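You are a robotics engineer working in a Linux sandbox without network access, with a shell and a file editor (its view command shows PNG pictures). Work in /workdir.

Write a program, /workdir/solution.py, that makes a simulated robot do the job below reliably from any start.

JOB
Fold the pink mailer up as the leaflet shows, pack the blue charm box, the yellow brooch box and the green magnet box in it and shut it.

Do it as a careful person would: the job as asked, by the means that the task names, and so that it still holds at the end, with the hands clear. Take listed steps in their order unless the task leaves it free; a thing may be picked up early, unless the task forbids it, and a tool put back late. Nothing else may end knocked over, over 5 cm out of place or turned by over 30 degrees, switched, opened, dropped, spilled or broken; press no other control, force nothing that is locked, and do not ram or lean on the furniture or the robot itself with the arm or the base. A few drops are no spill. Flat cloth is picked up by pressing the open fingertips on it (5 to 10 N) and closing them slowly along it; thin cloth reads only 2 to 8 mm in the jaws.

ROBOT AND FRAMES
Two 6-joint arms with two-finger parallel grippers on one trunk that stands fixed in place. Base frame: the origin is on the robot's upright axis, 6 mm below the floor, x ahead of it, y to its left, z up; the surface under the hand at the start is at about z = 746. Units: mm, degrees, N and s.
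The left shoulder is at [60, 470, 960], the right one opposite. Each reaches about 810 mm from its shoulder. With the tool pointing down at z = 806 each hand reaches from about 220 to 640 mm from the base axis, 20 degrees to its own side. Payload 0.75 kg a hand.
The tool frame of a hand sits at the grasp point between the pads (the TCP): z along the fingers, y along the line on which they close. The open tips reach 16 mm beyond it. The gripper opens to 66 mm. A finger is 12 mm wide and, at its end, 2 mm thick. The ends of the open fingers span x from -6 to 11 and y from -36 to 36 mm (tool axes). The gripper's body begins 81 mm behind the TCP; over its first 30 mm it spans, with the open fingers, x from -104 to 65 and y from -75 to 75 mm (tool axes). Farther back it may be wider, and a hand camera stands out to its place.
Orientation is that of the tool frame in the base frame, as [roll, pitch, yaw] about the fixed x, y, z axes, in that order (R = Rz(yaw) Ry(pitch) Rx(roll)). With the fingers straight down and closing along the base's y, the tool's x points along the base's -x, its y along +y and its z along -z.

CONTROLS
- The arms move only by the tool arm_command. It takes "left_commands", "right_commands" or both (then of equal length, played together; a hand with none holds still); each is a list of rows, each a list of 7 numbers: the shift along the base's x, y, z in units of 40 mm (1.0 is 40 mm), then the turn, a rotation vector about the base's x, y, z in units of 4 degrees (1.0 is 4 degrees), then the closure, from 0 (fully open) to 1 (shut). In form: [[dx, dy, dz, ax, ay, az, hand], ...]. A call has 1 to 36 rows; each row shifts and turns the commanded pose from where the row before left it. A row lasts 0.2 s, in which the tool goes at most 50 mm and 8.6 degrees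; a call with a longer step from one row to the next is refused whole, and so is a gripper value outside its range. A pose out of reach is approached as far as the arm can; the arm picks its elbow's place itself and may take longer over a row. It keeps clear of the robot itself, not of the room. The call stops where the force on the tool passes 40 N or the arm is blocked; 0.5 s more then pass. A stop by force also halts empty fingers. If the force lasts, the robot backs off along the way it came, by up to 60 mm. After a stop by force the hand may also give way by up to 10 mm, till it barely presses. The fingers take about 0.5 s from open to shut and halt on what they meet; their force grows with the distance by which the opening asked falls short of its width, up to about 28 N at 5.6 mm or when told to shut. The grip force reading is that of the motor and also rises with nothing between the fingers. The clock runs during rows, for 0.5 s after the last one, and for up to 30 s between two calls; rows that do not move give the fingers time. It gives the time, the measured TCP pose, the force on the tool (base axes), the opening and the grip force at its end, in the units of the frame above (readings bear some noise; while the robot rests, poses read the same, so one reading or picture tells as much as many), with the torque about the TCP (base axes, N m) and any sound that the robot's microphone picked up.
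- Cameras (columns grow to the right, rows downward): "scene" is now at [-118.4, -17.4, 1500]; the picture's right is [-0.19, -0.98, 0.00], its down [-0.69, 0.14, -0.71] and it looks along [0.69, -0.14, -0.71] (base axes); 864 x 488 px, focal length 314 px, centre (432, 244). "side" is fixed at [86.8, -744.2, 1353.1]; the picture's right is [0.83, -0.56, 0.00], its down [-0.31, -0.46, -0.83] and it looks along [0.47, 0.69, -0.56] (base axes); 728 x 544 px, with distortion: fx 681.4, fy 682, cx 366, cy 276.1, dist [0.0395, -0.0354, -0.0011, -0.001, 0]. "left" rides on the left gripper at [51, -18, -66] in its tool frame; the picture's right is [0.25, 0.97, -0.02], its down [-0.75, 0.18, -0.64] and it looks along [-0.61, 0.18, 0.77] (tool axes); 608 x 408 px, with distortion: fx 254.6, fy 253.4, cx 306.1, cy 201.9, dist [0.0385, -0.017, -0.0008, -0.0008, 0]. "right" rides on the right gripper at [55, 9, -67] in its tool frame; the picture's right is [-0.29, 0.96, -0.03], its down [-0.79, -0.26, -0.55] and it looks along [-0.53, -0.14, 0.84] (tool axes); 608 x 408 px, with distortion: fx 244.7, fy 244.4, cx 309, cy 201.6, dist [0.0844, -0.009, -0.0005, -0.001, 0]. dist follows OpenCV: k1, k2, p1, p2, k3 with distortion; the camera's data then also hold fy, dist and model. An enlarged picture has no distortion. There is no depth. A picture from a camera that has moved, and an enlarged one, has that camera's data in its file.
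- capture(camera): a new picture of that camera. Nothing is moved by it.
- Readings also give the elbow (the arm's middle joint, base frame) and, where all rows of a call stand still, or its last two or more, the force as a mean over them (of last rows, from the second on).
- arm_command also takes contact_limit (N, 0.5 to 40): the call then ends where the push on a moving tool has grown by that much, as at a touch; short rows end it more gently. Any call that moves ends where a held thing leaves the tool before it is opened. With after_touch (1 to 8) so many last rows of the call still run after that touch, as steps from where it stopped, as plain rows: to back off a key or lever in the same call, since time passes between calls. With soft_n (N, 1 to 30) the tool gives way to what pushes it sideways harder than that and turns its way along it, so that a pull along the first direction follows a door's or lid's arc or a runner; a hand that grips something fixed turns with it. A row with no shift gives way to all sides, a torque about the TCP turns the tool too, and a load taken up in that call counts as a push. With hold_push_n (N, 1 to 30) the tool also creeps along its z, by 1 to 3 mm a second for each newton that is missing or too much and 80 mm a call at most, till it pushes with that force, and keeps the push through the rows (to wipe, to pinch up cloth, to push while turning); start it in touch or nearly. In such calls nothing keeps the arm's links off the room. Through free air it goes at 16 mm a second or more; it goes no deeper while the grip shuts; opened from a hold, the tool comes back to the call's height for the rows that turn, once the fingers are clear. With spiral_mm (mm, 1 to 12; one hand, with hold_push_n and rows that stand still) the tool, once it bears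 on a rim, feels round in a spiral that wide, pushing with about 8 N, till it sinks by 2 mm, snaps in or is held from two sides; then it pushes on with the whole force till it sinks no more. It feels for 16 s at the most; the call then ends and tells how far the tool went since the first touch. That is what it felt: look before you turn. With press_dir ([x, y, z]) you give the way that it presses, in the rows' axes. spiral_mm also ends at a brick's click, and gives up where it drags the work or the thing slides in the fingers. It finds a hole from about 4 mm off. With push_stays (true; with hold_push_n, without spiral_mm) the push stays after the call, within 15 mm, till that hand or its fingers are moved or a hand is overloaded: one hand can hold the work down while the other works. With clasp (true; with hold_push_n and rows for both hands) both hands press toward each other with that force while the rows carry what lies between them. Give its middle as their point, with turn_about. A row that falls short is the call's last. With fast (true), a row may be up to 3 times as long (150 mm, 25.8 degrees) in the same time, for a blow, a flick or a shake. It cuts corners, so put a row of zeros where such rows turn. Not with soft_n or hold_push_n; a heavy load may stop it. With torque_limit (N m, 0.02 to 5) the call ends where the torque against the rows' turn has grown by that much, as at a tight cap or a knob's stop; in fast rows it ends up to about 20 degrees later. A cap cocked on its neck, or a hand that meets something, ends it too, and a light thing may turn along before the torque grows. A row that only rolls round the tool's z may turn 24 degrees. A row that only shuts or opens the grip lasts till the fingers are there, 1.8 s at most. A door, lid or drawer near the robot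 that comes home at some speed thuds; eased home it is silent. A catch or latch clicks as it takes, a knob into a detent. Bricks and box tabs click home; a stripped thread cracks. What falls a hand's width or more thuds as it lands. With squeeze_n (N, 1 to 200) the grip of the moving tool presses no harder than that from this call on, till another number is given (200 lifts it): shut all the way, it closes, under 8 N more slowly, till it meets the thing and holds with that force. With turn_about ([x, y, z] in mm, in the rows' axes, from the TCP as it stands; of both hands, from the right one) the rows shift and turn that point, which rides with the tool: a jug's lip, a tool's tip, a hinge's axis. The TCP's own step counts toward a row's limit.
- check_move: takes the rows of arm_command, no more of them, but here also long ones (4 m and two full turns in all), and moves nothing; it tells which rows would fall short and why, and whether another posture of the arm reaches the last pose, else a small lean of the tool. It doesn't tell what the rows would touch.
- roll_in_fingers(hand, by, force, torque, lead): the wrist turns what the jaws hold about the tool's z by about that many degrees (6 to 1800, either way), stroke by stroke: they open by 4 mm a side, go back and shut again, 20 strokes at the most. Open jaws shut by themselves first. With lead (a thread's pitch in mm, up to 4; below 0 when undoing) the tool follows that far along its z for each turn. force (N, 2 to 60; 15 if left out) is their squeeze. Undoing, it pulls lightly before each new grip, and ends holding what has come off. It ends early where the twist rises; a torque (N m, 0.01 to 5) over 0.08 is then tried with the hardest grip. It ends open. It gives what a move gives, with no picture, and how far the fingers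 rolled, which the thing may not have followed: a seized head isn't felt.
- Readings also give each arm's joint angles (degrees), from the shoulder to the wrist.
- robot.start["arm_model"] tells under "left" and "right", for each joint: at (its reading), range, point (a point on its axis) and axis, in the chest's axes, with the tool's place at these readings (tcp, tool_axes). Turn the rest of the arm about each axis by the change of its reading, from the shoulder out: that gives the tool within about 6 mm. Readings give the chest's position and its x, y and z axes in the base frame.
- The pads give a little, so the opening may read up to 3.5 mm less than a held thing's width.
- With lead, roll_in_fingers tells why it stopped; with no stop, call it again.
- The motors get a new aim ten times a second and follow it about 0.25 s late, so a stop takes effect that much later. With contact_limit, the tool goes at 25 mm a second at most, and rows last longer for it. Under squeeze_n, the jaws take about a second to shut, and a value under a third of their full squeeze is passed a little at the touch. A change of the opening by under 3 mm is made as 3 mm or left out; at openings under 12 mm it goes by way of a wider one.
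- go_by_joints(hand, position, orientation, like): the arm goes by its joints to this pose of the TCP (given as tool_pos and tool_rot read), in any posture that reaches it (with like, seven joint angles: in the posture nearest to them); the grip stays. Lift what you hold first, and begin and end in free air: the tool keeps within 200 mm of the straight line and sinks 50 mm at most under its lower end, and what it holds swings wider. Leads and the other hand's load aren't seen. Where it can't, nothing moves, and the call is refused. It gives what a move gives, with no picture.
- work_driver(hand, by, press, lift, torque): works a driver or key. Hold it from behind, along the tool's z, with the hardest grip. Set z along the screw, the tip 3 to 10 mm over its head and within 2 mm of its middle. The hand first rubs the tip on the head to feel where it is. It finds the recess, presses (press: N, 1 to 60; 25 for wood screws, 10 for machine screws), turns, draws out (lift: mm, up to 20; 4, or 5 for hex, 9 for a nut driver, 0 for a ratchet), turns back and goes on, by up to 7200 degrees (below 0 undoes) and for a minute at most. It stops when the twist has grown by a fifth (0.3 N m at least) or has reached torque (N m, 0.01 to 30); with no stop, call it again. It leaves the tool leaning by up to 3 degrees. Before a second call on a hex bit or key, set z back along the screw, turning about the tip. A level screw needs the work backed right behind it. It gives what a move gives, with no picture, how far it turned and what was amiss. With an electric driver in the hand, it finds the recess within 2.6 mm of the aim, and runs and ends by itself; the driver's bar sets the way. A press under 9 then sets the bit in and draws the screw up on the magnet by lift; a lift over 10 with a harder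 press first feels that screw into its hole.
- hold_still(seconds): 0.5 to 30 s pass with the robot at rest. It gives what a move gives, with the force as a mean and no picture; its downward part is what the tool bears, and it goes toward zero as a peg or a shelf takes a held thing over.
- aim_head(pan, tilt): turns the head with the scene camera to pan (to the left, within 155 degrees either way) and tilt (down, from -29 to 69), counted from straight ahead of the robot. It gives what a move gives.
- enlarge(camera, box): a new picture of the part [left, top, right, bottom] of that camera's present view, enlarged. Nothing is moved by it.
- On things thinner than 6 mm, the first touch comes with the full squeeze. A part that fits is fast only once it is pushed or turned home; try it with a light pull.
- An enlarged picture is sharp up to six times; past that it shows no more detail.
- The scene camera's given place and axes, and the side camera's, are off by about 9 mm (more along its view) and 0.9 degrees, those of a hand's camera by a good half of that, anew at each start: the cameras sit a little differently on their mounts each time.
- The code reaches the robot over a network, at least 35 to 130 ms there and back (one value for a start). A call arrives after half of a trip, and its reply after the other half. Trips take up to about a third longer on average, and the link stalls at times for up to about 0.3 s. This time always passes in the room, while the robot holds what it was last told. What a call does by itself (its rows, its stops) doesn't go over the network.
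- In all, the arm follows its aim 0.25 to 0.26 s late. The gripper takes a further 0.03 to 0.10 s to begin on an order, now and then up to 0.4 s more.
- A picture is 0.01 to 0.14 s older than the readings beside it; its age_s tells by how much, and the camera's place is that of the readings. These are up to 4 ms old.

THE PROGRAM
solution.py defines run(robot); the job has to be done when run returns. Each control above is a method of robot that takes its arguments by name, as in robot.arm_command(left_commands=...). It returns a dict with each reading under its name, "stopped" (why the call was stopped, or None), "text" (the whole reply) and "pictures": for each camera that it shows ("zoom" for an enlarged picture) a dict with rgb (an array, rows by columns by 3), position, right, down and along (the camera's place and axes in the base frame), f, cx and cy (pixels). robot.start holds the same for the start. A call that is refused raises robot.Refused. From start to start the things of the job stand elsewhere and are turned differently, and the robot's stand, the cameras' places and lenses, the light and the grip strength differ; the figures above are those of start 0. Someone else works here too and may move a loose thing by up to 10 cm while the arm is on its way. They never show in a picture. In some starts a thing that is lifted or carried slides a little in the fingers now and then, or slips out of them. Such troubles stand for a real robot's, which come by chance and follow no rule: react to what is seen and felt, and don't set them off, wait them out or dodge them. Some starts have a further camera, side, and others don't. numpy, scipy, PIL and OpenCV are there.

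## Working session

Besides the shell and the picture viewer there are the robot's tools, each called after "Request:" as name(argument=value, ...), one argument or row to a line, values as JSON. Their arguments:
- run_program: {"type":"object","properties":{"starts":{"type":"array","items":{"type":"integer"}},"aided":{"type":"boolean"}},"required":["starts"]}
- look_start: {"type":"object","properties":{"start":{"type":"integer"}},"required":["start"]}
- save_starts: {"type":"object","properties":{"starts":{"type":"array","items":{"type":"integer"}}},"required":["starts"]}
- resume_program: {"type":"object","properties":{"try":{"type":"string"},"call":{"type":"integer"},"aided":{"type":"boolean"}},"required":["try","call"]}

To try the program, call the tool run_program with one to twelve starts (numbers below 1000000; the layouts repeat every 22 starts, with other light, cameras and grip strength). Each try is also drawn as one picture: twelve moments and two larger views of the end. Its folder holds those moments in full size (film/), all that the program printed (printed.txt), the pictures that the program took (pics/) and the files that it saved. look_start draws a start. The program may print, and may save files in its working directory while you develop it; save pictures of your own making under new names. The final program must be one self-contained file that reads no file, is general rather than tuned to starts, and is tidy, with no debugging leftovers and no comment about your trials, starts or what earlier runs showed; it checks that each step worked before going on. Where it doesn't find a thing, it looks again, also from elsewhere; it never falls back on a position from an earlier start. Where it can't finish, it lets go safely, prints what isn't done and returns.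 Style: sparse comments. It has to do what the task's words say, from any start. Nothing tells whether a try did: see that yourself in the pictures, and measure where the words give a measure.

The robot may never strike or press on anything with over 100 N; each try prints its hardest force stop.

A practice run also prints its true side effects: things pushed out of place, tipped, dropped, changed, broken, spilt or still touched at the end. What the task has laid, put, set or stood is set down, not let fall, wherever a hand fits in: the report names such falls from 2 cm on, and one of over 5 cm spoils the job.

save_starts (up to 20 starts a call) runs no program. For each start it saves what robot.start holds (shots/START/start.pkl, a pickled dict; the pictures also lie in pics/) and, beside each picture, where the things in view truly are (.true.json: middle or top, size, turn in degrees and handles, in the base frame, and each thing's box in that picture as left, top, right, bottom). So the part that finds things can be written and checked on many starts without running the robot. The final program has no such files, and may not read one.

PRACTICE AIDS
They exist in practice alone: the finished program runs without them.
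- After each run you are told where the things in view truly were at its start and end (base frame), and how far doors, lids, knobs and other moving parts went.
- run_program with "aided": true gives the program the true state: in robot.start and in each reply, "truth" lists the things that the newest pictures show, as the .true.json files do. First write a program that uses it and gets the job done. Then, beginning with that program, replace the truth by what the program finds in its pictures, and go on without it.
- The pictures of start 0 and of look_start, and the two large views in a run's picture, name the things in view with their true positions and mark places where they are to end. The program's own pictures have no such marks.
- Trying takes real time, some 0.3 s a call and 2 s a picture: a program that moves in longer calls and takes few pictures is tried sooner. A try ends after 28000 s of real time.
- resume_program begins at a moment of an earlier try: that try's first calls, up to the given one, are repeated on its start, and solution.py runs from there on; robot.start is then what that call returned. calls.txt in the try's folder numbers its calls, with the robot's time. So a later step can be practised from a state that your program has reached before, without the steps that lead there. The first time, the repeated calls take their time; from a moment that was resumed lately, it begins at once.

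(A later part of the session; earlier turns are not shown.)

Request:
run_program(
  starts=[55,56,57,58,59,60,61,62,63,64,65,67],
  aided=true,
)

```text
start 55: the program ran to its end; ended at 1492 s after 594 calls; force stops 0; side effects: none; picture: runs/089_start55/film.png
truly, at the start (base frame, mm): pink mailer middle [408.0, -236.0, 742.0], turned -84.0 degrees; blue charm box middle [378.0, 71.0, 753.0], turned 121.0 degrees; pink mailer inside top [412.0, -236.0, 743.0], turned -84.0 degrees; yellow brooch box middle [367.0, 228.0, 753.0], turned -158.0 degrees; green magnet box middle [357.0, 153.0, 753.0], turned -171.0 degrees; white order tray middle [373.0, 149.0, 746.0], turned 176.0 degrees; pink mailer front wall middle [320.0, -245.0, 742.0], turned to 0.0 degrees (shut 90.0, open 0.0); pink mailer right outer wall middle [420.0, -360.0, 742.0], turned to -0.0 degrees (shut 90.0, open 0.0); pink mailer right front ear middle [333.0, -359.0, 742.0], turned to -0.0 degrees (shut 90.0, open 0.0); apple doll arm middle [503.0, 243.0, 763.0], turned -84.0 degrees; pink mailer back wall middle [495.0, -227.0, 742.0], turned to -0.0 degrees (shut 90.0, open 0.0); pink mailer right wall top middle [424.0, -395.0, 742.0], turned to 0.0 degrees (shut 90.0, open 0.0); pink mailer right back ear middle [506.0, -342.0, 742.0], turned to 0.0 degrees (shut 90.0, open 0.0); pink mailer left outer wall middle [395.0, -112.0, 742.0], turned to -0.0 degrees (shut 90.0, open 0.0); pink mailer right inner wall middle [428.0, -429.0, 742.0], turned to 0.0 degrees (shut 90.0, open 0.0); pink mailer left front ear middle [310.0, -131.0, 742.0], turned to -0.0 degrees (shut 90.0, open 0.0)
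truly, at the end (base frame, mm): pink mailer middle [423.0, -151.0, 742.0], turned 104.0 degrees; blue charm box middle [433.0, -200.0, 752.0], turned -169.0 degrees; pink mailer inside top [419.0, -152.0, 743.0], turned 104.0 degrees; yellow brooch box middle [419.0, -151.0, 752.0], turned -165.0 degrees; green magnet box middle [407.0, -102.0, 752.0], turned -169.0 degrees; round doll plinth middle [540.0, 452.0, 800.0], turned -84.0 degrees; pink mailer left wall top middle [445.0, -238.0, 806.0], turned to 80.3 degrees (shut 90.0, open 0.0); pink mailer left back ear middle [415.0, -246.0, 772.0], turned to 89.5 degrees (shut 90.0, open 0.0); pink doll bodice middle [507.0, 325.0, 767.0], turned -84.0 degrees; pink mailer left outer wall middle [446.0, -241.0, 774.0], turned to 89.6 degrees (shut 90.0, open 0.0); pink mailer left lid wing middle [442.0, -231.0, 780.0], turned to 89.1 degrees (shut 90.0, open 0.0); pink mailer left inner wall middle [444.0, -234.0, 775.0], turned to 99.0 degrees (shut 90.0, open 0.0); white petticoat middle [553.0, 608.0, 757.0], turned -84.0 degrees; doll work board middle [575.0, 456.0, 751.0], turned -84.0 degrees; pink mailer left front ear middle [475.0, -230.0, 772.0], turned to 89.5 degrees (shut 90.0, open 0.0); plain doll arm middle [565.0, 340.0, 760.0], turned -84.0 degrees
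truly, parts that move: pink mailer front wall turns from 90 (shut) to 0 (open) degrees: 0 at the start, 0 to 148.4 on the way, 89.6 at the end; pink mailer right outer wall turns from 90 (shut) to 0 (open) degrees: -0 at the start, -0.1 to 90.4 on the way, 89.6 at the end; pink mailer right front ear turns from 90 (shut) to 0 (open) degrees: -0 at the start, -27.8 to 151.3 on the way, 89.5 at the end; pink mailer back wall turns from 90 (shut) to 0 (open) degrees: -0 at the start, -0.2 to 91.7 on the way, 90.8 at the end; pink mailer right wall top turns from 90 (shut) to 0 (open) degrees: 0 at the start, -0.3 to 95.8 on the way, 94.5 at the end; pink mailer right back ear turns from 90 (shut) to 0 (open) degrees: 0 at the start, -65.4 to 155.6 on the way, 89.5 at the end; pink mailer left outer wall turns from 90 (shut) to 0 (open) degrees: -0 at the start, -10.1 to 90.3 on the way, 89.6 at the end; pink mailer right inner wall turns from 90 (shut) to 0 (open) degrees: 0 at the start, -0.1 to 109.8 on the way, 84.8 at the end
The mailer is folded, packed and shut.

start 56: the program ran to its end; ended at 1261 s after 499 calls; force stops 0; side effects: none; picture: runs/089_start56/film.png
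truly, at the start (base frame, mm): pink mailer middle [328.0, -362.0, 738.0], turned -75.0 degrees; blue charm box middle [329.0, -16.0, 749.0], turned -96.0 degrees; pink mailer inside top [332.0, -361.0, 739.0], turned -75.0 degrees; yellow brooch box middle [483.0, -66.0, 749.0], turned 97.0 degrees; green magnet box middle [413.0, -34.0, 749.0], turned 94.0 degrees; pink mailer left inner wall middle [277.0, -174.0, 738.0], turned to 0.0 degrees (shut 90.0, open 0.0); white order tray middle [405.0, -45.0, 742.0], turned -102.0 degrees; pink mailer right outer wall middle [360.0, -482.0, 738.0], turned to -0.0 degrees (shut 90.0, open 0.0); pink mailer right front ear middle [274.0, -495.0, 738.0], turned to -0.0 degrees (shut 90.0, open 0.0); pink mailer left wall top middle [286.0, -207.0, 738.0], turned to 0.0 degrees (shut 90.0, open 0.0); pink mailer right wall top middle [369.0, -516.0, 738.0], turned to 0.0 degrees (shut 90.0, open 0.0); pink mailer front wall middle [243.0, -385.0, 738.0], turned to 0.0 degrees (shut 90.0, open 0.0); pink mailer right back ear middle [441.0, -450.0, 738.0], turned to 0.0 degrees (shut 90.0, open 0.0); pink mailer right inner wall middle [378.0, -549.0, 738.0], turned to 0.0 degrees (shut 90.0, open 0.0); pink mailer left outer wall middle [295.0, -241.0, 738.0], turned to -0.0 degrees (shut 90.0, open 0.0); pink mailer back wall middle [413.0, -339.0, 738.0], turned to -0.0 degrees (shut 90.0, open 0.0)
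truly, at the end (base frame, mm): pink mailer middle [402.0, -214.0, 738.0], turned 121.0 degrees; blue charm box middle [329.0, -14.0, 749.0], turned -96.0 degrees; pink mailer inside top [399.0, -216.0, 739.0], turned 121.0 degrees; yellow brooch box middle [483.0, -64.0, 749.0], turned 97.0 degrees; green magnet box middle [413.0, -32.0, 749.0], turned 94.0 degrees; pink mailer left lid wing middle [369.0, -330.0, 851.0], turned to 87.9 degrees (shut 90.0, open 0.0); pink mailer tuck flap middle [254.0, -302.0, 874.0], turned to -12.0 degrees (shut 90.0, open 0.0); pink mailer lid middle [315.0, -266.0, 832.0], turned to -55.7 degrees (shut 90.0, open 0.0); pink mailer left wall top middle [448.0, -291.0, 801.0], turned to 80.0 degrees (shut 90.0, open 0.0); pink mailer left back ear middle [422.0, -307.0, 768.0], turned to 89.5 degrees (shut 90.0, open 0.0); pink mailer left outer wall middle [450.0, -294.0, 769.0], turned to 89.6 degrees (shut 90.0, open 0.0); pink mailer left inner wall middle [446.0, -288.0, 771.0], turned to 99.3 degrees (shut 90.0, open 0.0); pink mailer back wall middle [354.0, -243.0, 769.0], turned to 90.4 degrees (shut 90.0, open 0.0); pink mailer left front ear middle [475.0, -275.0, 768.0], turned to 89.5 degrees (shut 90.0, open 0.0); pink mailer right lid wing middle [261.0, -176.0, 833.0], turned to 1.8 degrees (shut 90.0, open 0.0); pink mailer front wall middle [451.0, -185.0, 769.0], turned to 90.2 degrees (shut 90.0, open 0.0)
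truly, parts that move: pink mailer left inner wall turns from 90 (shut) to 0 (open) degrees: 0 at the start, 0 to 100.5 on the way, 99.3 at the end; pink mailer right outer wall turns from 90 (shut) to 0 (open) degrees: -0 at the start, -0.1 to 90.4 on the way, 89.6 at the end; pink mailer right front ear turns from 90 (shut) to 0 (open) degrees: -0 at the start, -27.8 to 151.3 on the way, 89.5 at the end; pink mailer left wall top turns from 90 (shut) to 0 (open) degrees: 0 at the start, -0.4 to 98.6 on the way, 80 at the end; pink mailer right wall top turns from 90 (shut) to 0 (open) degrees: 0 at the start, -0.1 to 98.9 on the way, 95 at the end; pink mailer front wall turns from 90 (shut) to 0 (open) degrees: 0 at the start, 0 to 148.5 on the way, 90.2 at the end; pink mailer right back ear turns from 90 (shut) to 0 (open) degrees: 0 at the start, -75.5 to 155.6 on the way, 89.5 at the end; pink mailer right inner wall turns from 90 (shut) to 0 (open) degrees: 0 at the start, 0 to 108.5 on the way, 84.3 at the end
Setback: the hand has no clear way
Setback: the hand has no clear way
Setback: the hand has no clear way
Setback: the hand has no clear way
Setback: the hand has no clear way
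Setback: could not fold the right lid wing
Not done: could not fold the right lid wing. The mailer is not folded or packed or shut.

start 57: the program ran to its end; ended at 1460 s after 585 calls; force stops 0; side effects: none; picture: runs/089_start57/film.png
truly, at the start (base frame, mm): pink mailer middle [353.0, -433.0, 751.0], turned -53.0 degrees; blue charm box middle [414.0, 86.0, 762.0], turned 133.0 degrees; pink mailer inside top [356.0, -430.0, 752.0], turned -53.0 degrees; yellow brooch box middle [371.0, 16.0, 762.0], turned 30.0 degrees; green magnet box middle [333.0, -46.0, 762.0], turned -44.0 degrees; white order tray middle [360.0, 26.0, 756.0], turned -29.0 degrees; pink mailer back wall middle [423.0, -380.0, 751.0], turned to -0.0 degrees (shut 90.0, open 0.0); pink mailer left back ear middle [353.0, -289.0, 751.0], turned to 0.0 degrees (shut 90.0, open 0.0); pink mailer left outer wall middle [277.0, -333.0, 751.0], turned to -0.0 degrees (shut 90.0, open 0.0); pink mailer left wall top middle [256.0, -305.0, 751.0], turned to 0.0 degrees (shut 90.0, open 0.0); pink mailer front wall middle [283.0, -486.0, 751.0], turned to 0.0 degrees (shut 90.0, open 0.0); pink mailer left front ear middle [214.0, -394.0, 751.0], turned to -0.0 degrees (shut 90.0, open 0.0); pink mailer lid middle [492.0, -328.0, 751.0], turned to -0.0 degrees (shut 90.0, open 0.0); pink mailer left lid wing middle [429.0, -243.0, 751.0], turned to 0.0 degrees (shut 90.0, open 0.0); pink mailer left inner wall middle [236.0, -278.0, 751.0], turned to 0.0 degrees (shut 90.0, open 0.0); pink mailer right back ear middle [491.0, -472.0, 751.0], turned to 0.0 degrees (shut 90.0, open 0.0)
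truly, at the end (base frame, mm): pink mailer middle [397.0, -208.0, 751.0], turned 125.0 degrees; blue charm box middle [414.0, 86.0, 762.0], turned 133.0 degrees; pink mailer inside top [394.0, -210.0, 752.0], turned 125.0 degrees; yellow brooch box middle [371.0, 16.0, 762.0], turned 30.0 degrees; green magnet box middle [419.0, -250.0, 761.0], turned -146.0 degrees; pink mailer left lid wing middle [374.0, -325.0, 866.0], turned to 88.9 degrees (shut 90.0, open 0.0); pink mailer tuck flap middle [284.0, -287.0, 910.0], turned to 60.4 degrees (shut 90.0, open 0.0); pink mailer lid middle [315.0, -265.0, 848.0], turned to -50.7 degrees (shut 90.0, open 0.0); pink mailer left wall top middle [448.0, -282.0, 814.0], turned to 79.7 degrees (shut 90.0, open 0.0); pink mailer left back ear middle [422.0, -300.0, 781.0], turned to 89.5 degrees (shut 90.0, open 0.0); pink mailer left outer wall middle [450.0, -285.0, 782.0], turned to 89.6 degrees (shut 90.0, open 0.0); pink mailer left inner wall middle [446.0, -279.0, 784.0], turned to 99.5 degrees (shut 90.0, open 0.0); pink mailer right lid wing middle [280.0, -189.0, 866.0], turned to 89.2 degrees (shut 90.0, open 0.0); pink mailer back wall middle [350.0, -241.0, 782.0], turned to 89.5 degrees (shut 90.0, open 0.0); pink mailer left front ear middle [474.0, -264.0, 781.0], turned to 89.5 degrees (shut 90.0, open 0.0); pink mailer front wall middle [443.0, -176.0, 782.0], turned to 90.1 degrees (shut 90.0, open 0.0)
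truly, parts that move: pink mailer back wall turns from 90 (shut) to 0 (open) degrees: -0 at the start, -1 to 91.9 on the way, 89.5 at the end; pink mailer left back ear turns from 90 (shut) to 0 (open) degrees: 0 at the start, -78.4 to 155 on the way, 89.5 at the end; pink mailer left outer wall turns from 90 (shut) to 0 (open) degrees: -0 at the start, -11.4 to 90.4 on the way, 89.6 at the end; pink mailer left wall top turns from 90 (shut) to 0 (open) degrees: 0 at the start, -0.4 to 98.6 on the way, 79.7 at the end; pink mailer front wall turns from 90 (shut) to 0 (open) degrees: 0 at the start, 0 to 148.6 on the way, 90.1 at the end; pink mailer left front ear turns from 90 (shut) to 0 (open) degrees: -0 at the start, -28.4 to 150 on the way, 89.5 at the end; pink mailer lid turns from 90 (shut) to 0 (open) degrees: -0 at the start, -95.9 to 0.4 on the way, -50.7 at the end; pink mailer left lid wing turns from 90 (shut) to 0 (open) degrees: 0 at the start, 0 to 149.9 on the way, 88.9 at the end
Setback: the green magnet box cannot be found
Setback: the green magnet box cannot be found
Setback: the green magnet box cannot be found
Setback: the green magnet box cannot be found
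Setback: the green magnet box cannot be found
Setback: the green magnet box cannot be found
Setback: could not look for the boxes
Not done: could not look for the boxes. The mailer is not packed or shut.

start 58: the program ran to its end; ended at 1440 s after 542 calls; force stops 0; side effects: none; picture: runs/089_start58/film.png
truly, at the start (base frame, mm): pink mailer middle [378.0, -296.0, 742.0], turned -74.0 degrees; blue charm box middle [304.0, 39.0, 754.0], turned 95.0 degrees; pink mailer inside top [382.0, -295.0, 744.0], turned -74.0 degrees; yellow brooch box middle [471.0, -40.0, 754.0], turned -19.0 degrees; green magnet box middle [392.0, 29.0, 754.0], turned 7.0 degrees; pink mailer right back ear middle [493.0, -383.0, 742.0], turned to 0.0 degrees (shut 90.0, open 0.0); pink mailer right outer wall middle [413.0, -416.0, 742.0], turned to -0.0 degrees (shut 90.0, open 0.0); pink mailer back wall middle [463.0, -272.0, 742.0], turned to -0.0 degrees (shut 90.0, open 0.0); white order tray middle [390.0, 4.0, 747.0], turned -107.0 degrees; pink mailer right wall top middle [422.0, -450.0, 742.0], turned to 0.0 degrees (shut 90.0, open 0.0); pink mailer left inner wall middle [324.0, -110.0, 742.0], turned to 0.0 degrees (shut 90.0, open 0.0); pink mailer right inner wall middle [432.0, -483.0, 742.0], turned to 0.0 degrees (shut 90.0, open 0.0); pink mailer right front ear middle [327.0, -431.0, 742.0], turned to -0.0 degrees (shut 90.0, open 0.0); pink mailer front wall middle [294.0, -321.0, 742.0], turned to 0.0 degrees (shut 90.0, open 0.0); pink mailer right lid wing middle [575.0, -349.0, 742.0], turned to 0.0 degrees (shut 90.0, open 0.0); pink mailer lid middle [545.0, -248.0, 742.0], turned to -0.0 degrees (shut 90.0, open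 0.0)
truly, at the end (base frame, mm): pink mailer middle [440.0, -206.0, 742.0], turned 120.0 degrees; blue charm box middle [462.0, -254.0, 753.0], turned 32.0 degrees; pink mailer inside top [437.0, -208.0, 744.0], turned 120.0 degrees; yellow brooch box middle [407.0, -163.0, 753.0], turned 27.0 degrees; green magnet box middle [434.0, -209.0, 753.0], turned 30.0 degrees; pink mailer left wall top middle [485.0, -284.0, 806.0], turned to 80.0 degrees (shut 90.0, open 0.0); pink mailer left back ear middle [458.0, -300.0, 772.0], turned to 89.5 degrees (shut 90.0, open 0.0); pink mailer left lid wing middle [480.0, -278.0, 780.0], turned to 89.1 degrees (shut 90.0, open 0.0); pink mailer left outer wall middle [487.0, -287.0, 774.0], turned to 89.6 degrees (shut 90.0, open 0.0); pink mailer left inner wall middle [483.0, -281.0, 775.0], turned to 99.3 degrees (shut 90.0, open 0.0); round doll plinth middle [569.0, 368.0, 799.0], turned -90.0 degrees; pink mailer back wall middle [392.0, -234.0, 774.0], turned to 90.9 degrees (shut 90.0, open 0.0); white petticoat middle [600.0, 518.0, 757.0], turned -90.0 degrees; pink mailer lid middle [440.0, -206.0, 803.0], turned to 91.5 degrees (shut 90.0, open 0.0); pink mailer left front ear middle [513.0, -268.0, 773.0], turned to 89.5 degrees (shut 90.0, open 0.0); pink doll bodice middle [523.0, 248.0, 766.0], turned -90.0 degrees
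truly, parts that move: pink mailer right back ear turns from 90 (shut) to 0 (open) degrees: 0 at the start, -63.6 to 156.8 on the way, 89.5 at the end; pink mailer right outer wall turns from 90 (shut) to 0 (open) degrees: -0 at the start, -0.1 to 90.5 on the way, 89.6 at the end; pink mailer back wall turns from 90 (shut) to 0 (open) degrees: -0 at the start, -1.3 to 92 on the way, 90.9 at the end; pink mailer right wall top turns from 90 (shut) to 0 (open) degrees: 0 at the start, -0.2 to 98.1 on the way, 94.7 at the end; pink mailer left inner wall turns from 90 (shut) to 0 (open) degrees: 0 at the start, 0 to 103.9 on the way, 99.3 at the end; pink mailer right inner wall turns from 90 (shut) to 0 (open) degrees: 0 at the start, -0.1 to 100.3 on the way, 84.6 at the end; pink mailer right front ear turns from 90 (shut) to 0 (open) degrees: -0 at the start, -27.8 to 151.5 on the way, 89.5 at the end; pink mailer front wall turns from 90 (shut) to 0 (open) degrees: 0 at the start, -0.1 to 147.9 on the way, 89.4 at the end
Setback: the green magnet box cannot be found
The mailer is folded, packed and shut.

start 59: the program ran to its end; ended at 1355 s after 533 calls; force stops 0; side effects: none; picture: runs/089_start59/film.png
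truly, at the start (base frame, mm): pink mailer middle [469.0, -234.0, 747.0], turned -113.0 degrees; blue charm box middle [454.0, 153.0, 759.0], turned -159.0 degrees; pink mailer inside top [473.0, -235.0, 749.0], turned -113.0 degrees; yellow brooch box middle [463.0, 219.0, 759.0], turned -158.0 degrees; green magnet box middle [421.0, 80.0, 759.0], turned 20.0 degrees; pink mailer front wall middle [388.0, -200.0, 747.0], turned to 0.0 degrees (shut 90.0, open 0.0); white order tray middle [446.0, 155.0, 752.0], turned 173.0 degrees; pink mailer right front ear middle [345.0, -306.0, 747.0], turned to -0.0 degrees (shut 90.0, open 0.0); pink mailer left front ear middle [434.0, -94.0, 747.0], turned to -0.0 degrees (shut 90.0, open 0.0); pink mailer right outer wall middle [421.0, -349.0, 747.0], turned to -0.0 degrees (shut 90.0, open 0.0); pink mailer left outer wall middle [518.0, -118.0, 747.0], turned to -0.0 degrees (shut 90.0, open 0.0); pink mailer right wall top middle [407.0, -381.0, 747.0], turned to 0.0 degrees (shut 90.0, open 0.0); pink mailer left wall top middle [531.0, -86.0, 747.0], turned to 0.0 degrees (shut 90.0, open 0.0); pink mailer right inner wall middle [394.0, -413.0, 747.0], turned to 0.0 degrees (shut 90.0, open 0.0); pink mailer back wall middle [550.0, -268.0, 747.0], turned to -0.0 degrees (shut 90.0, open 0.0); pink mailer left inner wall middle [545.0, -55.0, 747.0], turned to 0.0 degrees (shut 90.0, open 0.0)
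truly, at the end (base frame, mm): pink mailer middle [406.0, -176.0, 747.0], turned 103.0 degrees; blue charm box middle [332.0, -10.0, 754.0], turned -91.0 degrees; pink mailer inside top [402.0, -177.0, 749.0], turned 103.0 degrees; yellow brooch box middle [463.0, 220.0, 759.0], turned -159.0 degrees; green magnet box middle [412.0, -227.0, 757.0], turned 13.0 degrees; pink mailer left lid wing middle [345.0, -276.0, 864.0], turned to 85.4 degrees (shut 90.0, open 0.0); pink mailer tuck flap middle [276.0, -206.0, 909.0], turned to 60.5 degrees (shut 90.0, open 0.0); pink mailer left wall top middle [427.0, -264.0, 811.0], turned to 80.2 degrees (shut 90.0, open 0.0); pink mailer left back ear middle [396.0, -271.0, 777.0], turned to 89.5 degrees (shut 90.0, open 0.0); pink mailer lid middle [311.0, -198.0, 846.0], turned to -49.8 degrees (shut 90.0, open 0.0); pink mailer left outer wall middle [428.0, -267.0, 779.0], turned to 89.6 degrees (shut 90.0, open 0.0); pink mailer left inner wall middle [426.0, -260.0, 781.0], turned to 99.0 degrees (shut 90.0, open 0.0); pink mailer left front ear middle [458.0, -257.0, 778.0], turned to 89.5 degrees (shut 90.0, open 0.0); pink mailer back wall middle [352.0, -189.0, 779.0], turned to 90.5 degrees (shut 90.0, open 0.0); teal t-shirt middle [587.0, -682.0, 768.0], its own corners (two of the hem, then the upper outer ends) [[535.0, -699.0, 749.0], [592.0, -676.0, 748.0], [613.0, -746.0, 747.0], [555.0, -563.0, 747.0]], the middle of its top edge [636.0, -651.0, 748.0], 22% lying open; pink mailer right lid wing middle [307.0, -114.0, 864.0], turned to 86.6 degrees (shut 90.0, open 0.0)
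truly, parts that move: pink mailer front wall turns from 90 (shut) to 0 (open) degrees: 0 at the start, -0.2 to 148.4 on the way, 89.7 at the end; pink mailer right front ear turns from 90 (shut) to 0 (open) degrees: -0 at the start, -27.8 to 151 on the way, 89.5 at the end; pink mailer left front ear turns from 90 (shut) to 0 (open) degrees: -0 at the start, -27.8 to 152.3 on the way, 89.5 at the end; pink mailer right outer wall turns from 90 (shut) to 0 (open) degrees: -0 at the start, -0.6 to 90.4 on the way, 89.6 at the end; pink mailer left outer wall turns from 90 (shut) to 0 (open) degrees: -0 at the start, -10.1 to 90.4 on the way, 89.6 at the end; pink mailer right wall top turns from 90 (shut) to 0 (open) degrees: 0 at the start, -0.3 to 95.7 on the way, 94.9 at the end; pink mailer left wall top turns from 90 (shut) to 0 (open) degrees: 0 at the start, -0.4 to 98.9 on the way, 80.2 at the end; pink mailer right inner wall turns from 90 (shut) to 0 (open) degrees: 0 at the start, -0.1 to 104.3 on the way, 84.4 at the end
Setback: the right arm was stopped in row 9 (right hand): the held thing left the tool; the commanded pose is now the measured one
Setback: the yellow brooch box has moved
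Setback: the yellow brooch box has moved
Setback: the yellow brooch box has moved
Setback: the yellow brooch box has moved
Setback: the yellow brooch box has moved
Setback: could not pack the yellow brooch box
Not done: could not pack the yellow brooch box. The mailer is not packed or shut.

start 60: the program ran to its end; ended at 1503 s after 581 calls; force stops 0; side effects: none; picture: runs/089_start60/film.png
truly, at the start (base frame, mm): pink mailer middle [368.0, -335.0, 744.0], turned -84.0 degrees; blue charm box middle [423.0, -22.0, 756.0], turned -24.0 degrees; pink mailer inside top [372.0, -334.0, 745.0], turned -84.0 degrees; yellow brooch box middle [522.0, -44.0, 756.0], turned -103.0 degrees; green magnet box middle [360.0, 38.0, 756.0], turned 50.0 degrees; pink mailer front wall middle [281.0, -344.0, 744.0], turned to 0.0 degrees (shut 90.0, open 0.0); pink mailer right front ear middle [294.0, -458.0, 744.0], turned to -0.0 degrees (shut 90.0, open 0.0); pink mailer right outer wall middle [382.0, -459.0, 744.0], turned to -0.0 degrees (shut 90.0, open 0.0); pink mailer right wall top middle [385.0, -494.0, 744.0], turned to 0.0 degrees (shut 90.0, open 0.0); pink mailer right back ear middle [467.0, -440.0, 744.0], turned to 0.0 degrees (shut 90.0, open 0.0); pink mailer back wall middle [456.0, -325.0, 744.0], turned to -0.0 degrees (shut 90.0, open 0.0); pink mailer right inner wall middle [389.0, -528.0, 744.0], turned to 0.0 degrees (shut 90.0, open 0.0); pink mailer left front ear middle [270.0, -230.0, 744.0], turned to -0.0 degrees (shut 90.0, open 0.0); pink mailer left outer wall middle [355.0, -210.0, 744.0], turned to -0.0 degrees (shut 90.0, open 0.0); pink mailer left back ear middle [442.0, -211.0, 744.0], turned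 to 0.0 degrees (shut 90.0, open 0.0); pink mailer left wall top middle [351.0, -176.0, 744.0], turned to 0.0 degrees (shut 90.0, open 0.0)
truly, at the end (base frame, mm): pink mailer middle [459.0, -194.0, 744.0], turned 113.0 degrees; blue charm box middle [474.0, -244.0, 755.0], turned 24.0 degrees; pink mailer inside top [456.0, -195.0, 745.0], turned 113.0 degrees; yellow brooch box middle [451.0, -194.0, 755.0], turned -158.0 degrees; green magnet box middle [430.0, -147.0, 755.0], turned 20.0 degrees; pink mailer left wall top middle [494.0, -277.0, 808.0], turned to 80.0 degrees (shut 90.0, open 0.0); pink mailer left back ear middle [465.0, -289.0, 774.0], turned to 89.5 degrees (shut 90.0, open 0.0); pink mailer left lid wing middle [490.0, -270.0, 781.0], turned to 89.1 degrees (shut 90.0, open 0.0); pink mailer left outer wall middle [495.0, -280.0, 776.0], turned to 89.6 degrees (shut 90.0, open 0.0); pink mailer left inner wall middle [493.0, -273.0, 777.0], turned to 99.3 degrees (shut 90.0, open 0.0); pink mailer back wall middle [408.0, -215.0, 776.0], turned to 90.9 degrees (shut 90.0, open 0.0); pink mailer left front ear middle [523.0, -264.0, 774.0], turned to 89.5 degrees (shut 90.0, open 0.0); pink mailer lid middle [459.0, -194.0, 805.0], turned to 91.4 degrees (shut 90.0, open 0.0); teal t-shirt middle [517.0, -769.0, 764.0], its own corners (two of the hem, then the upper outer ends) [[464.0, -785.0, 745.0], [522.0, -764.0, 744.0], [540.0, -835.0, 743.0], [491.0, -649.0, 744.0]], the middle of its top edge [567.0, -741.0, 744.0], 22% lying open; pink mailer tuck flap middle [509.0, -173.0, 774.0], turned to 88.1 degrees (shut 90.0, open 0.0); pink mailer front wall middle [512.0, -172.0, 775.0], turned to 89.4 degrees (shut 90.0, open 0.0)
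truly, parts that move: pink mailer front wall turns from 90 (shut) to 0 (open) degrees: 0 at the start, -0.1 to 149.7 on the way, 89.4 at the end; pink mailer right front ear turns from 90 (shut) to 0 (open) degrees: -0 at the start, -33.2 to 151.3 on the way, 89.5 at the end; pink mailer right outer wall turns from 90 (shut) to 0 (open) degrees: -0 at the start, -0 to 90.4 on the way, 89.6 at the end; pink mailer right wall top turns from 90 (shut) to 0 (open) degrees: 0 at the start, -0.1 to 95.1 on the way, 94.7 at the end; pink mailer right back ear turns from 90 (shut) to 0 (open) degrees: 0 at the start, -74.4 to 154.8 on the way, 89.5 at the end; pink mailer back wall turns from 90 (shut) to 0 (open) degrees: -0 at the start, -0.3 to 92 on the way, 90.9 at the end; pink mailer right inner wall turns from 90 (shut) to 0 (open) degrees: 0 at the start, -0.1 to 100 on the way, 84.6 at the end; pink mailer left front ear turns from 90 (shut) to 0 (open) degrees: -0 at the start, -33.2 to 151.1 on the way, 89.5 at the end
The mailer is folded, packed and shut.

start 61: the program ran to its end; ended at 1285 s after 500 calls; force stops 0; side effects: none; picture: runs/089_start61/film.png
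truly, at the start (base frame, mm): pink mailer middle [333.0, -138.0, 745.0], turned -79.0 degrees; blue charm box middle [324.0, 245.0, 757.0], turned -154.0 degrees; pink mailer inside top [337.0, -137.0, 746.0], turned -79.0 degrees; yellow brooch box middle [317.0, 311.0, 757.0], turned 34.0 degrees; green magnet box middle [346.0, 181.0, 757.0], turned -169.0 degrees; pink mailer left outer wall middle [308.0, -15.0, 745.0], turned to -0.0 degrees (shut 90.0, open 0.0); pink mailer left back ear middle [395.0, -8.0, 745.0], turned to 0.0 degrees (shut 90.0, open 0.0); pink mailer back wall middle [419.0, -120.0, 745.0], turned to -0.0 degrees (shut 90.0, open 0.0); pink mailer left wall top middle [301.0, 19.0, 745.0], turned to 0.0 degrees (shut 90.0, open 0.0); pink mailer left front ear middle [225.0, -43.0, 745.0], turned to -0.0 degrees (shut 90.0, open 0.0); pink mailer front wall middle [247.0, -155.0, 745.0], turned to 0.0 degrees (shut 90.0, open 0.0); pink mailer left inner wall middle [294.0, 52.0, 745.0], turned to 0.0 degrees (shut 90.0, open 0.0); pink mailer left lid wing middle [483.0, 0.0, 745.0], turned to 0.0 degrees (shut 90.0, open 0.0); pink mailer lid middle [504.0, -103.0, 745.0], turned to -0.0 degrees (shut 90.0, open 0.0); pink mailer right back ear middle [441.0, -233.0, 745.0], turned to 0.0 degrees (shut 90.0, open 0.0); pink mailer right outer wall middle [358.0, -260.0, 745.0], turned to -0.0 degrees (shut 90.0, open 0.0)
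truly, at the end (base frame, mm): pink mailer middle [401.0, -142.0, 745.0], turned 104.0 degrees; blue charm box middle [384.0, -92.0, 756.0], turned -166.0 degrees; pink mailer inside top [397.0, -143.0, 746.0], turned 104.0 degrees; yellow brooch box middle [326.0, 282.0, 757.0], turned 32.0 degrees; green magnet box middle [412.0, -193.0, 756.0], turned -166.0 degrees; pink mailer left lid wing middle [339.0, -243.0, 861.0], turned to 87.2 degrees (shut 90.0, open 0.0); pink doll bodice middle [463.0, 435.0, 768.0], turned -85.0 degrees; round doll plinth middle [499.0, 560.0, 803.0], turned -85.0 degrees; pink mailer tuck flap middle [269.0, -174.0, 905.0], turned to 60.4 degrees (shut 90.0, open 0.0); apple doll arm middle [456.0, 354.0, 765.0], turned -85.0 degrees; pink mailer left wall top middle [422.0, -230.0, 808.0], turned to 80.0 degrees (shut 90.0, open 0.0); plain doll arm middle [521.0, 448.0, 762.0], turned -85.0 degrees; pink mailer left back ear middle [392.0, -237.0, 775.0], turned to 89.5 degrees (shut 90.0, open 0.0); pink mailer left outer wall middle [423.0, -233.0, 776.0], turned to 89.6 degrees (shut 90.0, open 0.0); pink mailer lid middle [305.0, -166.0, 843.0], turned to -50.7 degrees (shut 90.0, open 0.0); pink mailer left inner wall middle [421.0, -226.0, 778.0], turned to 99.2 degrees (shut 90.0, open 0.0)
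truly, parts that move: pink mailer left outer wall turns from 90 (shut) to 0 (open) degrees: -0 at the start, -8.4 to 90.4 on the way, 89.6 at the end; pink mailer left back ear turns from 90 (shut) to 0 (open) degrees: 0 at the start, -64.8 to 154.3 on the way, 89.5 at the end; pink mailer back wall turns from 90 (shut) to 0 (open) degrees: -0 at the start, -0.3 to 91.9 on the way, 90.5 at the end; pink mailer left wall top turns from 90 (shut) to 0 (open) degrees: 0 at the start, -0.4 to 98.8 on the way, 80 at the end; pink mailer left front ear turns from 90 (shut) to 0 (open) degrees: -0 at the start, -27.8 to 149.5 on the way, 89.5 at the end; pink mailer front wall turns from 90 (shut) to 0 (open) degrees: 0 at the start, -0.2 to 148.2 on the way, 90.5 at the end; pink mailer left inner wall turns from 90 (shut) to 0 (open) degrees: 0 at the start, 0 to 100.4 on the way, 99.2 at the end; pink mailer left lid wing turns from 90 (shut) to 0 (open) degrees: 0 at the start, 0 to 147.2 on the way, 87.2 at the end
Setback: the yellow brooch box has moved
Setback: the yellow brooch box has moved
Setback: the yellow brooch box has moved
Setback: the yellow brooch box has moved
Setback: the yellow brooch box has moved
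Setback: could not hand the yellow brooch box over
Not done: could not hand the yellow brooch box over. The mailer is not packed or shut.

start 62: the program ran to its end; ended at 1618 s after 640 calls; force stops 1, the hardest at 42 N; side effects: none; picture: runs/089_start62/film.png
truly, at the start (base frame, mm): pink mailer middle [384.0, -319.0, 732.0], turned -117.0 degrees; blue charm box middle [340.0, 68.0, 744.0], turned -77.0 degrees; pink mailer inside top [387.0, -321.0, 734.0], turned -117.0 degrees; yellow brooch box middle [398.0, 66.0, 744.0], turned 100.0 degrees; green magnet box middle [471.0, 61.0, 744.0], turned 107.0 degrees; pink mailer back wall middle [463.0, -359.0, 732.0], turned to -0.0 degrees (shut 90.0, open 0.0); pink mailer right outer wall middle [328.0, -431.0, 732.0], turned to -0.0 degrees (shut 90.0, open 0.0); pink mailer front wall middle [305.0, -280.0, 732.0], turned to 0.0 degrees (shut 90.0, open 0.0); white order tray middle [409.0, 61.0, 737.0], turned -96.0 degrees; pink mailer right back ear middle [410.0, -461.0, 732.0], turned to 0.0 degrees (shut 90.0, open 0.0); pink mailer right front ear middle [255.0, -384.0, 732.0], turned to -0.0 degrees (shut 90.0, open 0.0); pink mailer right wall top middle [312.0, -462.0, 732.0], turned to 0.0 degrees (shut 90.0, open 0.0); pink mailer left outer wall middle [440.0, -208.0, 732.0], turned to -0.0 degrees (shut 90.0, open 0.0); pink mailer right inner wall middle [297.0, -493.0, 732.0], turned to 0.0 degrees (shut 90.0, open 0.0); pink mailer left back ear middle [513.0, -255.0, 732.0], turned to 0.0 degrees (shut 90.0, open 0.0); pink mailer lid middle [540.0, -397.0, 732.0], turned to -0.0 degrees (shut 90.0, open 0.0)
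truly, at the end (base frame, mm): pink mailer middle [417.0, -125.0, 732.0], turned 120.0 degrees; blue charm box middle [437.0, -174.0, 743.0], turned -149.0 degrees; pink mailer inside top [413.0, -127.0, 734.0], turned 120.0 degrees; yellow brooch box middle [393.0, -86.0, 743.0], turned -150.0 degrees; green magnet box middle [411.0, -129.0, 743.0], turned 29.0 degrees; pink mailer left wall top middle [461.0, -203.0, 796.0], turned to 79.6 degrees (shut 90.0, open 0.0); pink mailer left back ear middle [434.0, -218.0, 762.0], turned to 89.5 degrees (shut 90.0, open 0.0); round doll plinth middle [592.0, 413.0, 789.0], turned -89.0 degrees; pink doll bodice middle [550.0, 298.0, 757.0], turned -89.0 degrees; pink mailer left outer wall middle [463.0, -206.0, 764.0], turned to 89.6 degrees (shut 90.0, open 0.0); pink mailer left lid wing middle [456.0, -197.0, 770.0], turned to 89.1 degrees (shut 90.0, open 0.0); pink mailer left inner wall middle [460.0, -200.0, 765.0], turned to 99.6 degrees (shut 90.0, open 0.0); white petticoat middle [618.0, 556.0, 746.0], turned -89.0 degrees; doll work board middle [625.0, 413.0, 740.0], turned -89.0 degrees; pink mailer back wall middle [368.0, -152.0, 764.0], turned to 90.9 degrees (shut 90.0, open 0.0); pink mailer left front ear middle [489.0, -187.0, 763.0], turned to 89.5 degrees (shut 90.0, open 0.0)
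truly, parts that move: pink mailer back wall turns from 90 (shut) to 0 (open) degrees: -0 at the start, -0.4 to 91.7 on the way, 90.9 at the end; pink mailer right outer wall turns from 90 (shut) to 0 (open) degrees: -0 at the start, -0.1 to 90.4 on the way, 89.6 at the end; pink mailer front wall turns from 90 (shut) to 0 (open) degrees: 0 at the start, -0.2 to 148.4 on the way, 89.4 at the end; pink mailer right back ear turns from 90 (shut) to 0 (open) degrees: 0 at the start, -59.3 to 156.1 on the way, 89.5 at the end; pink mailer right front ear turns from 90 (shut) to 0 (open) degrees: -0 at the start, -27.8 to 151.5 on the way, 89.5 at the end; pink mailer right wall top turns from 90 (shut) to 0 (open) degrees: 0 at the start, -0.2 to 95.1 on the way, 94.6 at the end; pink mailer left outer wall turns from 90 (shut) to 0 (open) degrees: -0 at the start, -10.1 to 90.4 on the way, 89.6 at the end; pink mailer right inner wall turns from 90 (shut) to 0 (open) degrees: 0 at the start, -0.2 to 111.3 on the way, 84.8 at the end
Setback: the right arm was stopped in row 7 (right hand): the force on the tool passed its limit at 42 N (the readings are from after the stop); the commanded pose is now the measured one
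The mailer is folded, packed and shut.

start 63: the program ran to its end; ended at 1502 s after 597 calls; force stops 0; side effects: none; picture: runs/089_start63/film.png
truly, at the start (base frame, mm): pink mailer middle [397.0, -326.0, 744.0], turned -72.0 degrees; blue charm box middle [296.0, -60.0, 756.0], turned -65.0 degrees; pink mailer inside top [401.0, -325.0, 745.0], turned -72.0 degrees; yellow brooch box middle [458.0, -19.0, 756.0], turned 121.0 degrees; green magnet box middle [372.0, -26.0, 756.0], turned -80.0 degrees; white order tray middle [367.0, -21.0, 748.0], turned -77.0 degrees; pink mailer left inner wall middle [339.0, -141.0, 744.0], turned to 0.0 degrees (shut 90.0, open 0.0); pink mailer left wall top middle [349.0, -173.0, 744.0], turned to 0.0 degrees (shut 90.0, open 0.0); apple doll arm middle [489.0, 178.0, 763.0], turned -88.0 degrees; pink mailer left outer wall middle [359.0, -207.0, 744.0], turned to -0.0 degrees (shut 90.0, open 0.0); pink mailer left back ear middle [445.0, -190.0, 744.0], turned to 0.0 degrees (shut 90.0, open 0.0); red hat flower middle [566.0, 131.0, 760.0], turned -88.0 degrees; pink mailer right front ear middle [349.0, -462.0, 744.0], turned to -0.0 degrees (shut 90.0, open 0.0); pink mailer right outer wall middle [435.0, -445.0, 744.0], turned to -0.0 degrees (shut 90.0, open 0.0); pink mailer front wall middle [314.0, -352.0, 744.0], turned to 0.0 degrees (shut 90.0, open 0.0); pink mailer right wall top middle [446.0, -478.0, 744.0], turned to 0.0 degrees (shut 90.0, open 0.0)
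truly, at the end (base frame, mm): pink mailer middle [397.0, -212.0, 744.0], turned 83.0 degrees; blue charm box middle [384.0, -263.0, 755.0], turned 173.0 degrees; pink mailer inside top [393.0, -212.0, 745.0], turned 83.0 degrees; yellow brooch box middle [396.0, -211.0, 755.0], turned 172.0 degrees; green magnet box middle [397.0, -158.0, 755.0], turned 175.0 degrees; pink mailer left wall top middle [387.0, -302.0, 807.0], turned to 80.2 degrees (shut 90.0, open 0.0); pink mailer left outer wall middle [387.0, -305.0, 775.0], turned to 89.6 degrees (shut 90.0, open 0.0); pink mailer left back ear middle [356.0, -298.0, 773.0], turned to 89.5 degrees (shut 90.0, open 0.0); pink mailer left lid wing middle [387.0, -294.0, 781.0], turned to 89.1 degrees (shut 90.0, open 0.0); pink mailer left inner wall middle [387.0, -298.0, 777.0], turned to 99.0 degrees (shut 90.0, open 0.0); pink mailer left front ear middle [419.0, -306.0, 774.0], turned to 89.5 degrees (shut 90.0, open 0.0); pink mailer lid middle [397.0, -212.0, 804.0], turned to 91.5 degrees (shut 90.0, open 0.0); pink mailer back wall middle [342.0, -206.0, 775.0], turned to 90.9 degrees (shut 90.0, open 0.0); white petticoat middle [561.0, 518.0, 759.0], turned -88.0 degrees; round doll plinth middle [538.0, 372.0, 801.0], turned -88.0 degrees; pink mailer tuck flap middle [451.0, -219.0, 774.0], turned to 88.1 degrees (shut 90.0, open 0.0)
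truly, parts that move: pink mailer left inner wall turns from 90 (shut) to 0 (open) degrees: 0 at the start, 0 to 111.1 on the way, 99 at the end; pink mailer left wall top turns from 90 (shut) to 0 (open) degrees: 0 at the start, -0.4 to 98.1 on the way, 80.2 at the end; pink mailer left outer wall turns from 90 (shut) to 0 (open) degrees: -0 at the start, -9.7 to 90.2 on the way, 89.6 at the end; pink mailer left back ear turns from 90 (shut) to 0 (open) degrees: 0 at the start, -73.3 to 152.2 on the way, 89.5 at the end; pink mailer right front ear turns from 90 (shut) to 0 (open) degrees: -0 at the start, -26.7 to 151.5 on the way, 89.5 at the end; pink mailer right outer wall turns from 90 (shut) to 0 (open) degrees: -0 at the start, -0.2 to 90.4 on the way, 89.6 at the end; pink mailer front wall turns from 90 (shut) to 0 (open) degrees: 0 at the start, 0 to 147.6 on the way, 89.4 at the end; pink mailer right wall top turns from 90 (shut) to 0 (open) degrees: 0 at the start, -0.2 to 95.2 on the way, 94.7 at the end
The mailer is folded, packed and shut.

start 64: the program ran to its end; ended at 122 s after 63 calls; force stops 0; side effects: none; picture: runs/089_start64/film.png
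truly, at the start (base frame, mm): pink mailer middle [378.0, -159.0, 738.0], turned -94.0 degrees; blue charm box middle [413.0, 171.0, 749.0], turned 142.0 degrees; pink mailer inside top [382.0, -160.0, 740.0], turned -94.0 degrees; yellow brooch box middle [276.0, 110.0, 749.0], turned 105.0 degrees; green magnet box middle [336.0, 129.0, 749.0], turned 107.0 degrees; pink mailer front wall middle [290.0, -153.0, 738.0], turned to 0.0 degrees (shut 90.0, open 0.0); pink mailer back wall middle [466.0, -166.0, 738.0], turned to -0.0 degrees (shut 90.0, open 0.0); pink mailer right outer wall middle [369.0, -284.0, 738.0], turned to -0.0 degrees (shut 90.0, open 0.0); pink mailer right front ear middle [283.0, -268.0, 738.0], turned to -0.0 degrees (shut 90.0, open 0.0); pink mailer right back ear middle [456.0, -280.0, 738.0], turned to 0.0 degrees (shut 90.0, open 0.0); pink mailer right wall top middle [366.0, -319.0, 738.0], turned to 0.0 degrees (shut 90.0, open 0.0); white order tray middle [340.0, 142.0, 742.0], turned -80.0 degrees; pink mailer left outer wall middle [386.0, -35.0, 738.0], turned to -0.0 degrees (shut 90.0, open 0.0); pink mailer left front ear middle [299.0, -39.0, 738.0], turned to -0.0 degrees (shut 90.0, open 0.0); pink mailer left back ear middle [472.0, -51.0, 738.0], turned to 0.0 degrees (shut 90.0, open 0.0); pink mailer left inner wall middle [391.0, 34.0, 738.0], turned to 0.0 degrees (shut 90.0, open 0.0)
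truly, at the end (base frame, mm): pink mailer middle [378.0, -159.0, 738.0], turned -94.0 degrees; blue charm box middle [413.0, 171.0, 749.0], turned 142.0 degrees; pink mailer inside top [382.0, -160.0, 740.0], turned -94.0 degrees; yellow brooch box middle [276.0, 110.0, 749.0], turned 105.0 degrees; green magnet box middle [336.0, 129.0, 749.0], turned 107.0 degrees; pink mailer right inner wall middle [364.0, -353.0, 738.0], turned to 0.0 degrees (shut 90.0, open 0.0); pink mailer right wall top middle [366.0, -319.0, 738.0], turned to 0.0 degrees (shut 90.0, open 0.0); round doll plinth middle [422.0, 545.0, 797.0], turned -75.0 degrees; pink doll bodice middle [409.0, 414.0, 762.0], turned -75.0 degrees; pink mailer right outer wall middle [369.0, -284.0, 738.0], turned to -0.0 degrees (shut 90.0, open 0.0); plain doll arm middle [464.0, 437.0, 755.0], turned -75.0 degrees; doll work board middle [457.0, 555.0, 747.0], turned -75.0 degrees; pink mailer right front ear middle [283.0, -268.0, 738.0], turned to -0.0 degrees (shut 90.0, open 0.0); pink mailer right back ear middle [456.0, -280.0, 738.0], turned to 0.0 degrees (shut 90.0, open 0.0); apple doll arm middle [416.0, 331.0, 758.0], turned -75.0 degrees; yellow doll collar middle [496.0, 367.0, 753.0], turned -75.0 degrees
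truly, parts that move: pink mailer front wall turns from 90 (shut) to 0 (open) degrees: 0 at the start, 0 to 0 on the way, 0 at the end; pink mailer back wall turns from 90 (shut) to 0 (open) degrees: -0 at the start, -0 to -0 on the way, -0 at the end; pink mailer right outer wall turns from 90 (shut) to 0 (open) degrees: -0 at the start, -0 to -0 on the way, -0 at the end; pink mailer right front ear turns from 90 (shut) to 0 (open) degrees: -0 at the start, -0 to -0 on the way, -0 at the end; pink mailer right back ear turns from 90 (shut) to 0 (open) degrees: 0 at the start, 0 to 0 on the way, 0 at the end; pink mailer right wall top turns from 90 (shut) to 0 (open) degrees: 0 at the start, 0 to 0 on the way, 0 at the end; pink mailer left outer wall turns from 90 (shut) to 0 (open) degrees: -0 at the start, -0 to -0 on the way, -0 at the end; pink mailer left front ear turns from 90 (shut) to 0 (open) degrees: -0 at the start, -0 to -0 on the way, -0 at the end
Setback: the right arm was held back by the robot's body
Setback: the right arm was held back by the robot's body
Setback: the right arm was held back by the robot's body
Setback: could not get ready to fold
Not done: could not get ready to fold. The mailer is not folded or packed or shut.

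start 65: the program ran to its end; ended at 586 s after 261 calls; force stops 3, the hardest at 45 N; side effects: none; picture: runs/089_start65/film.png
truly, at the start (base frame, mm): pink mailer middle [430.0, -229.0, 736.0], turned -94.0 degrees; blue charm box middle [357.0, 211.0, 747.0], turned 145.0 degrees; pink mailer inside top [434.0, -230.0, 738.0], turned -94.0 degrees; yellow brooch box middle [387.0, 67.0, 747.0], turned -127.0 degrees; green magnet box middle [377.0, 139.0, 747.0], turned -168.0 degrees; pink mailer front wall middle [343.0, -223.0, 736.0], turned to 0.0 degrees (shut 90.0, open 0.0); pink mailer left front ear middle [352.0, -108.0, 736.0], turned to -0.0 degrees (shut 90.0, open 0.0); white order tray middle [377.0, 139.0, 740.0], turned -164.0 degrees; pink mailer right front ear middle [336.0, -338.0, 736.0], turned to -0.0 degrees (shut 90.0, open 0.0); pink mailer left outer wall middle [439.0, -105.0, 736.0], turned to -0.0 degrees (shut 90.0, open 0.0); pink mailer right outer wall middle [421.0, -354.0, 736.0], turned to -0.0 degrees (shut 90.0, open 0.0); pink mailer back wall middle [518.0, -236.0, 736.0], turned to -0.0 degrees (shut 90.0, open 0.0); pink mailer left wall top middle [442.0, -70.0, 736.0], turned to 0.0 degrees (shut 90.0, open 0.0); pink mailer right wall top middle [419.0, -389.0, 736.0], turned to 0.0 degrees (shut 90.0, open 0.0); pink mailer left back ear middle [525.0, -121.0, 736.0], turned to 0.0 degrees (shut 90.0, open 0.0); pink mailer left inner wall middle [444.0, -36.0, 736.0], turned to 0.0 degrees (shut 90.0, open 0.0)
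truly, at the end (base frame, mm): pink mailer middle [422.0, -207.0, 736.0], turned -91.0 degrees; blue charm box middle [357.0, 216.0, 747.0], turned 145.0 degrees; pink mailer inside top [426.0, -207.0, 738.0], turned -91.0 degrees; yellow brooch box middle [384.0, 71.0, 747.0], turned -127.0 degrees; green magnet box middle [376.0, 143.0, 747.0], turned -169.0 degrees; pink mailer right inner wall middle [419.0, -401.0, 738.0], turned to 1.2 degrees (shut 90.0, open 0.0); pink mailer right wall top middle [420.0, -367.0, 737.0], turned to 1.2 degrees (shut 90.0, open 0.0); pink mailer right front ear middle [334.0, -320.0, 737.0], turned to 0.5 degrees (shut 90.0, open 0.0); pink mailer right outer wall middle [420.0, -332.0, 737.0], turned to 0.2 degrees (shut 90.0, open 0.0); pink doll bodice middle [556.0, 356.0, 761.0], turned -83.0 degrees; round doll plinth middle [587.0, 480.0, 795.0], turned -83.0 degrees; pink mailer right back ear middle [507.0, -323.0, 737.0], turned to 0.7 degrees (shut 90.0, open 0.0); apple doll arm middle [552.0, 277.0, 757.0], turned -83.0 degrees; doll work board middle [621.0, 484.0, 745.0], turned -83.0 degrees; pink mailer front wall middle [334.0, -206.0, 736.0], turned to 0.0 degrees (shut 90.0, open 0.0); plain doll arm middle [612.0, 371.0, 754.0], turned -83.0 degrees
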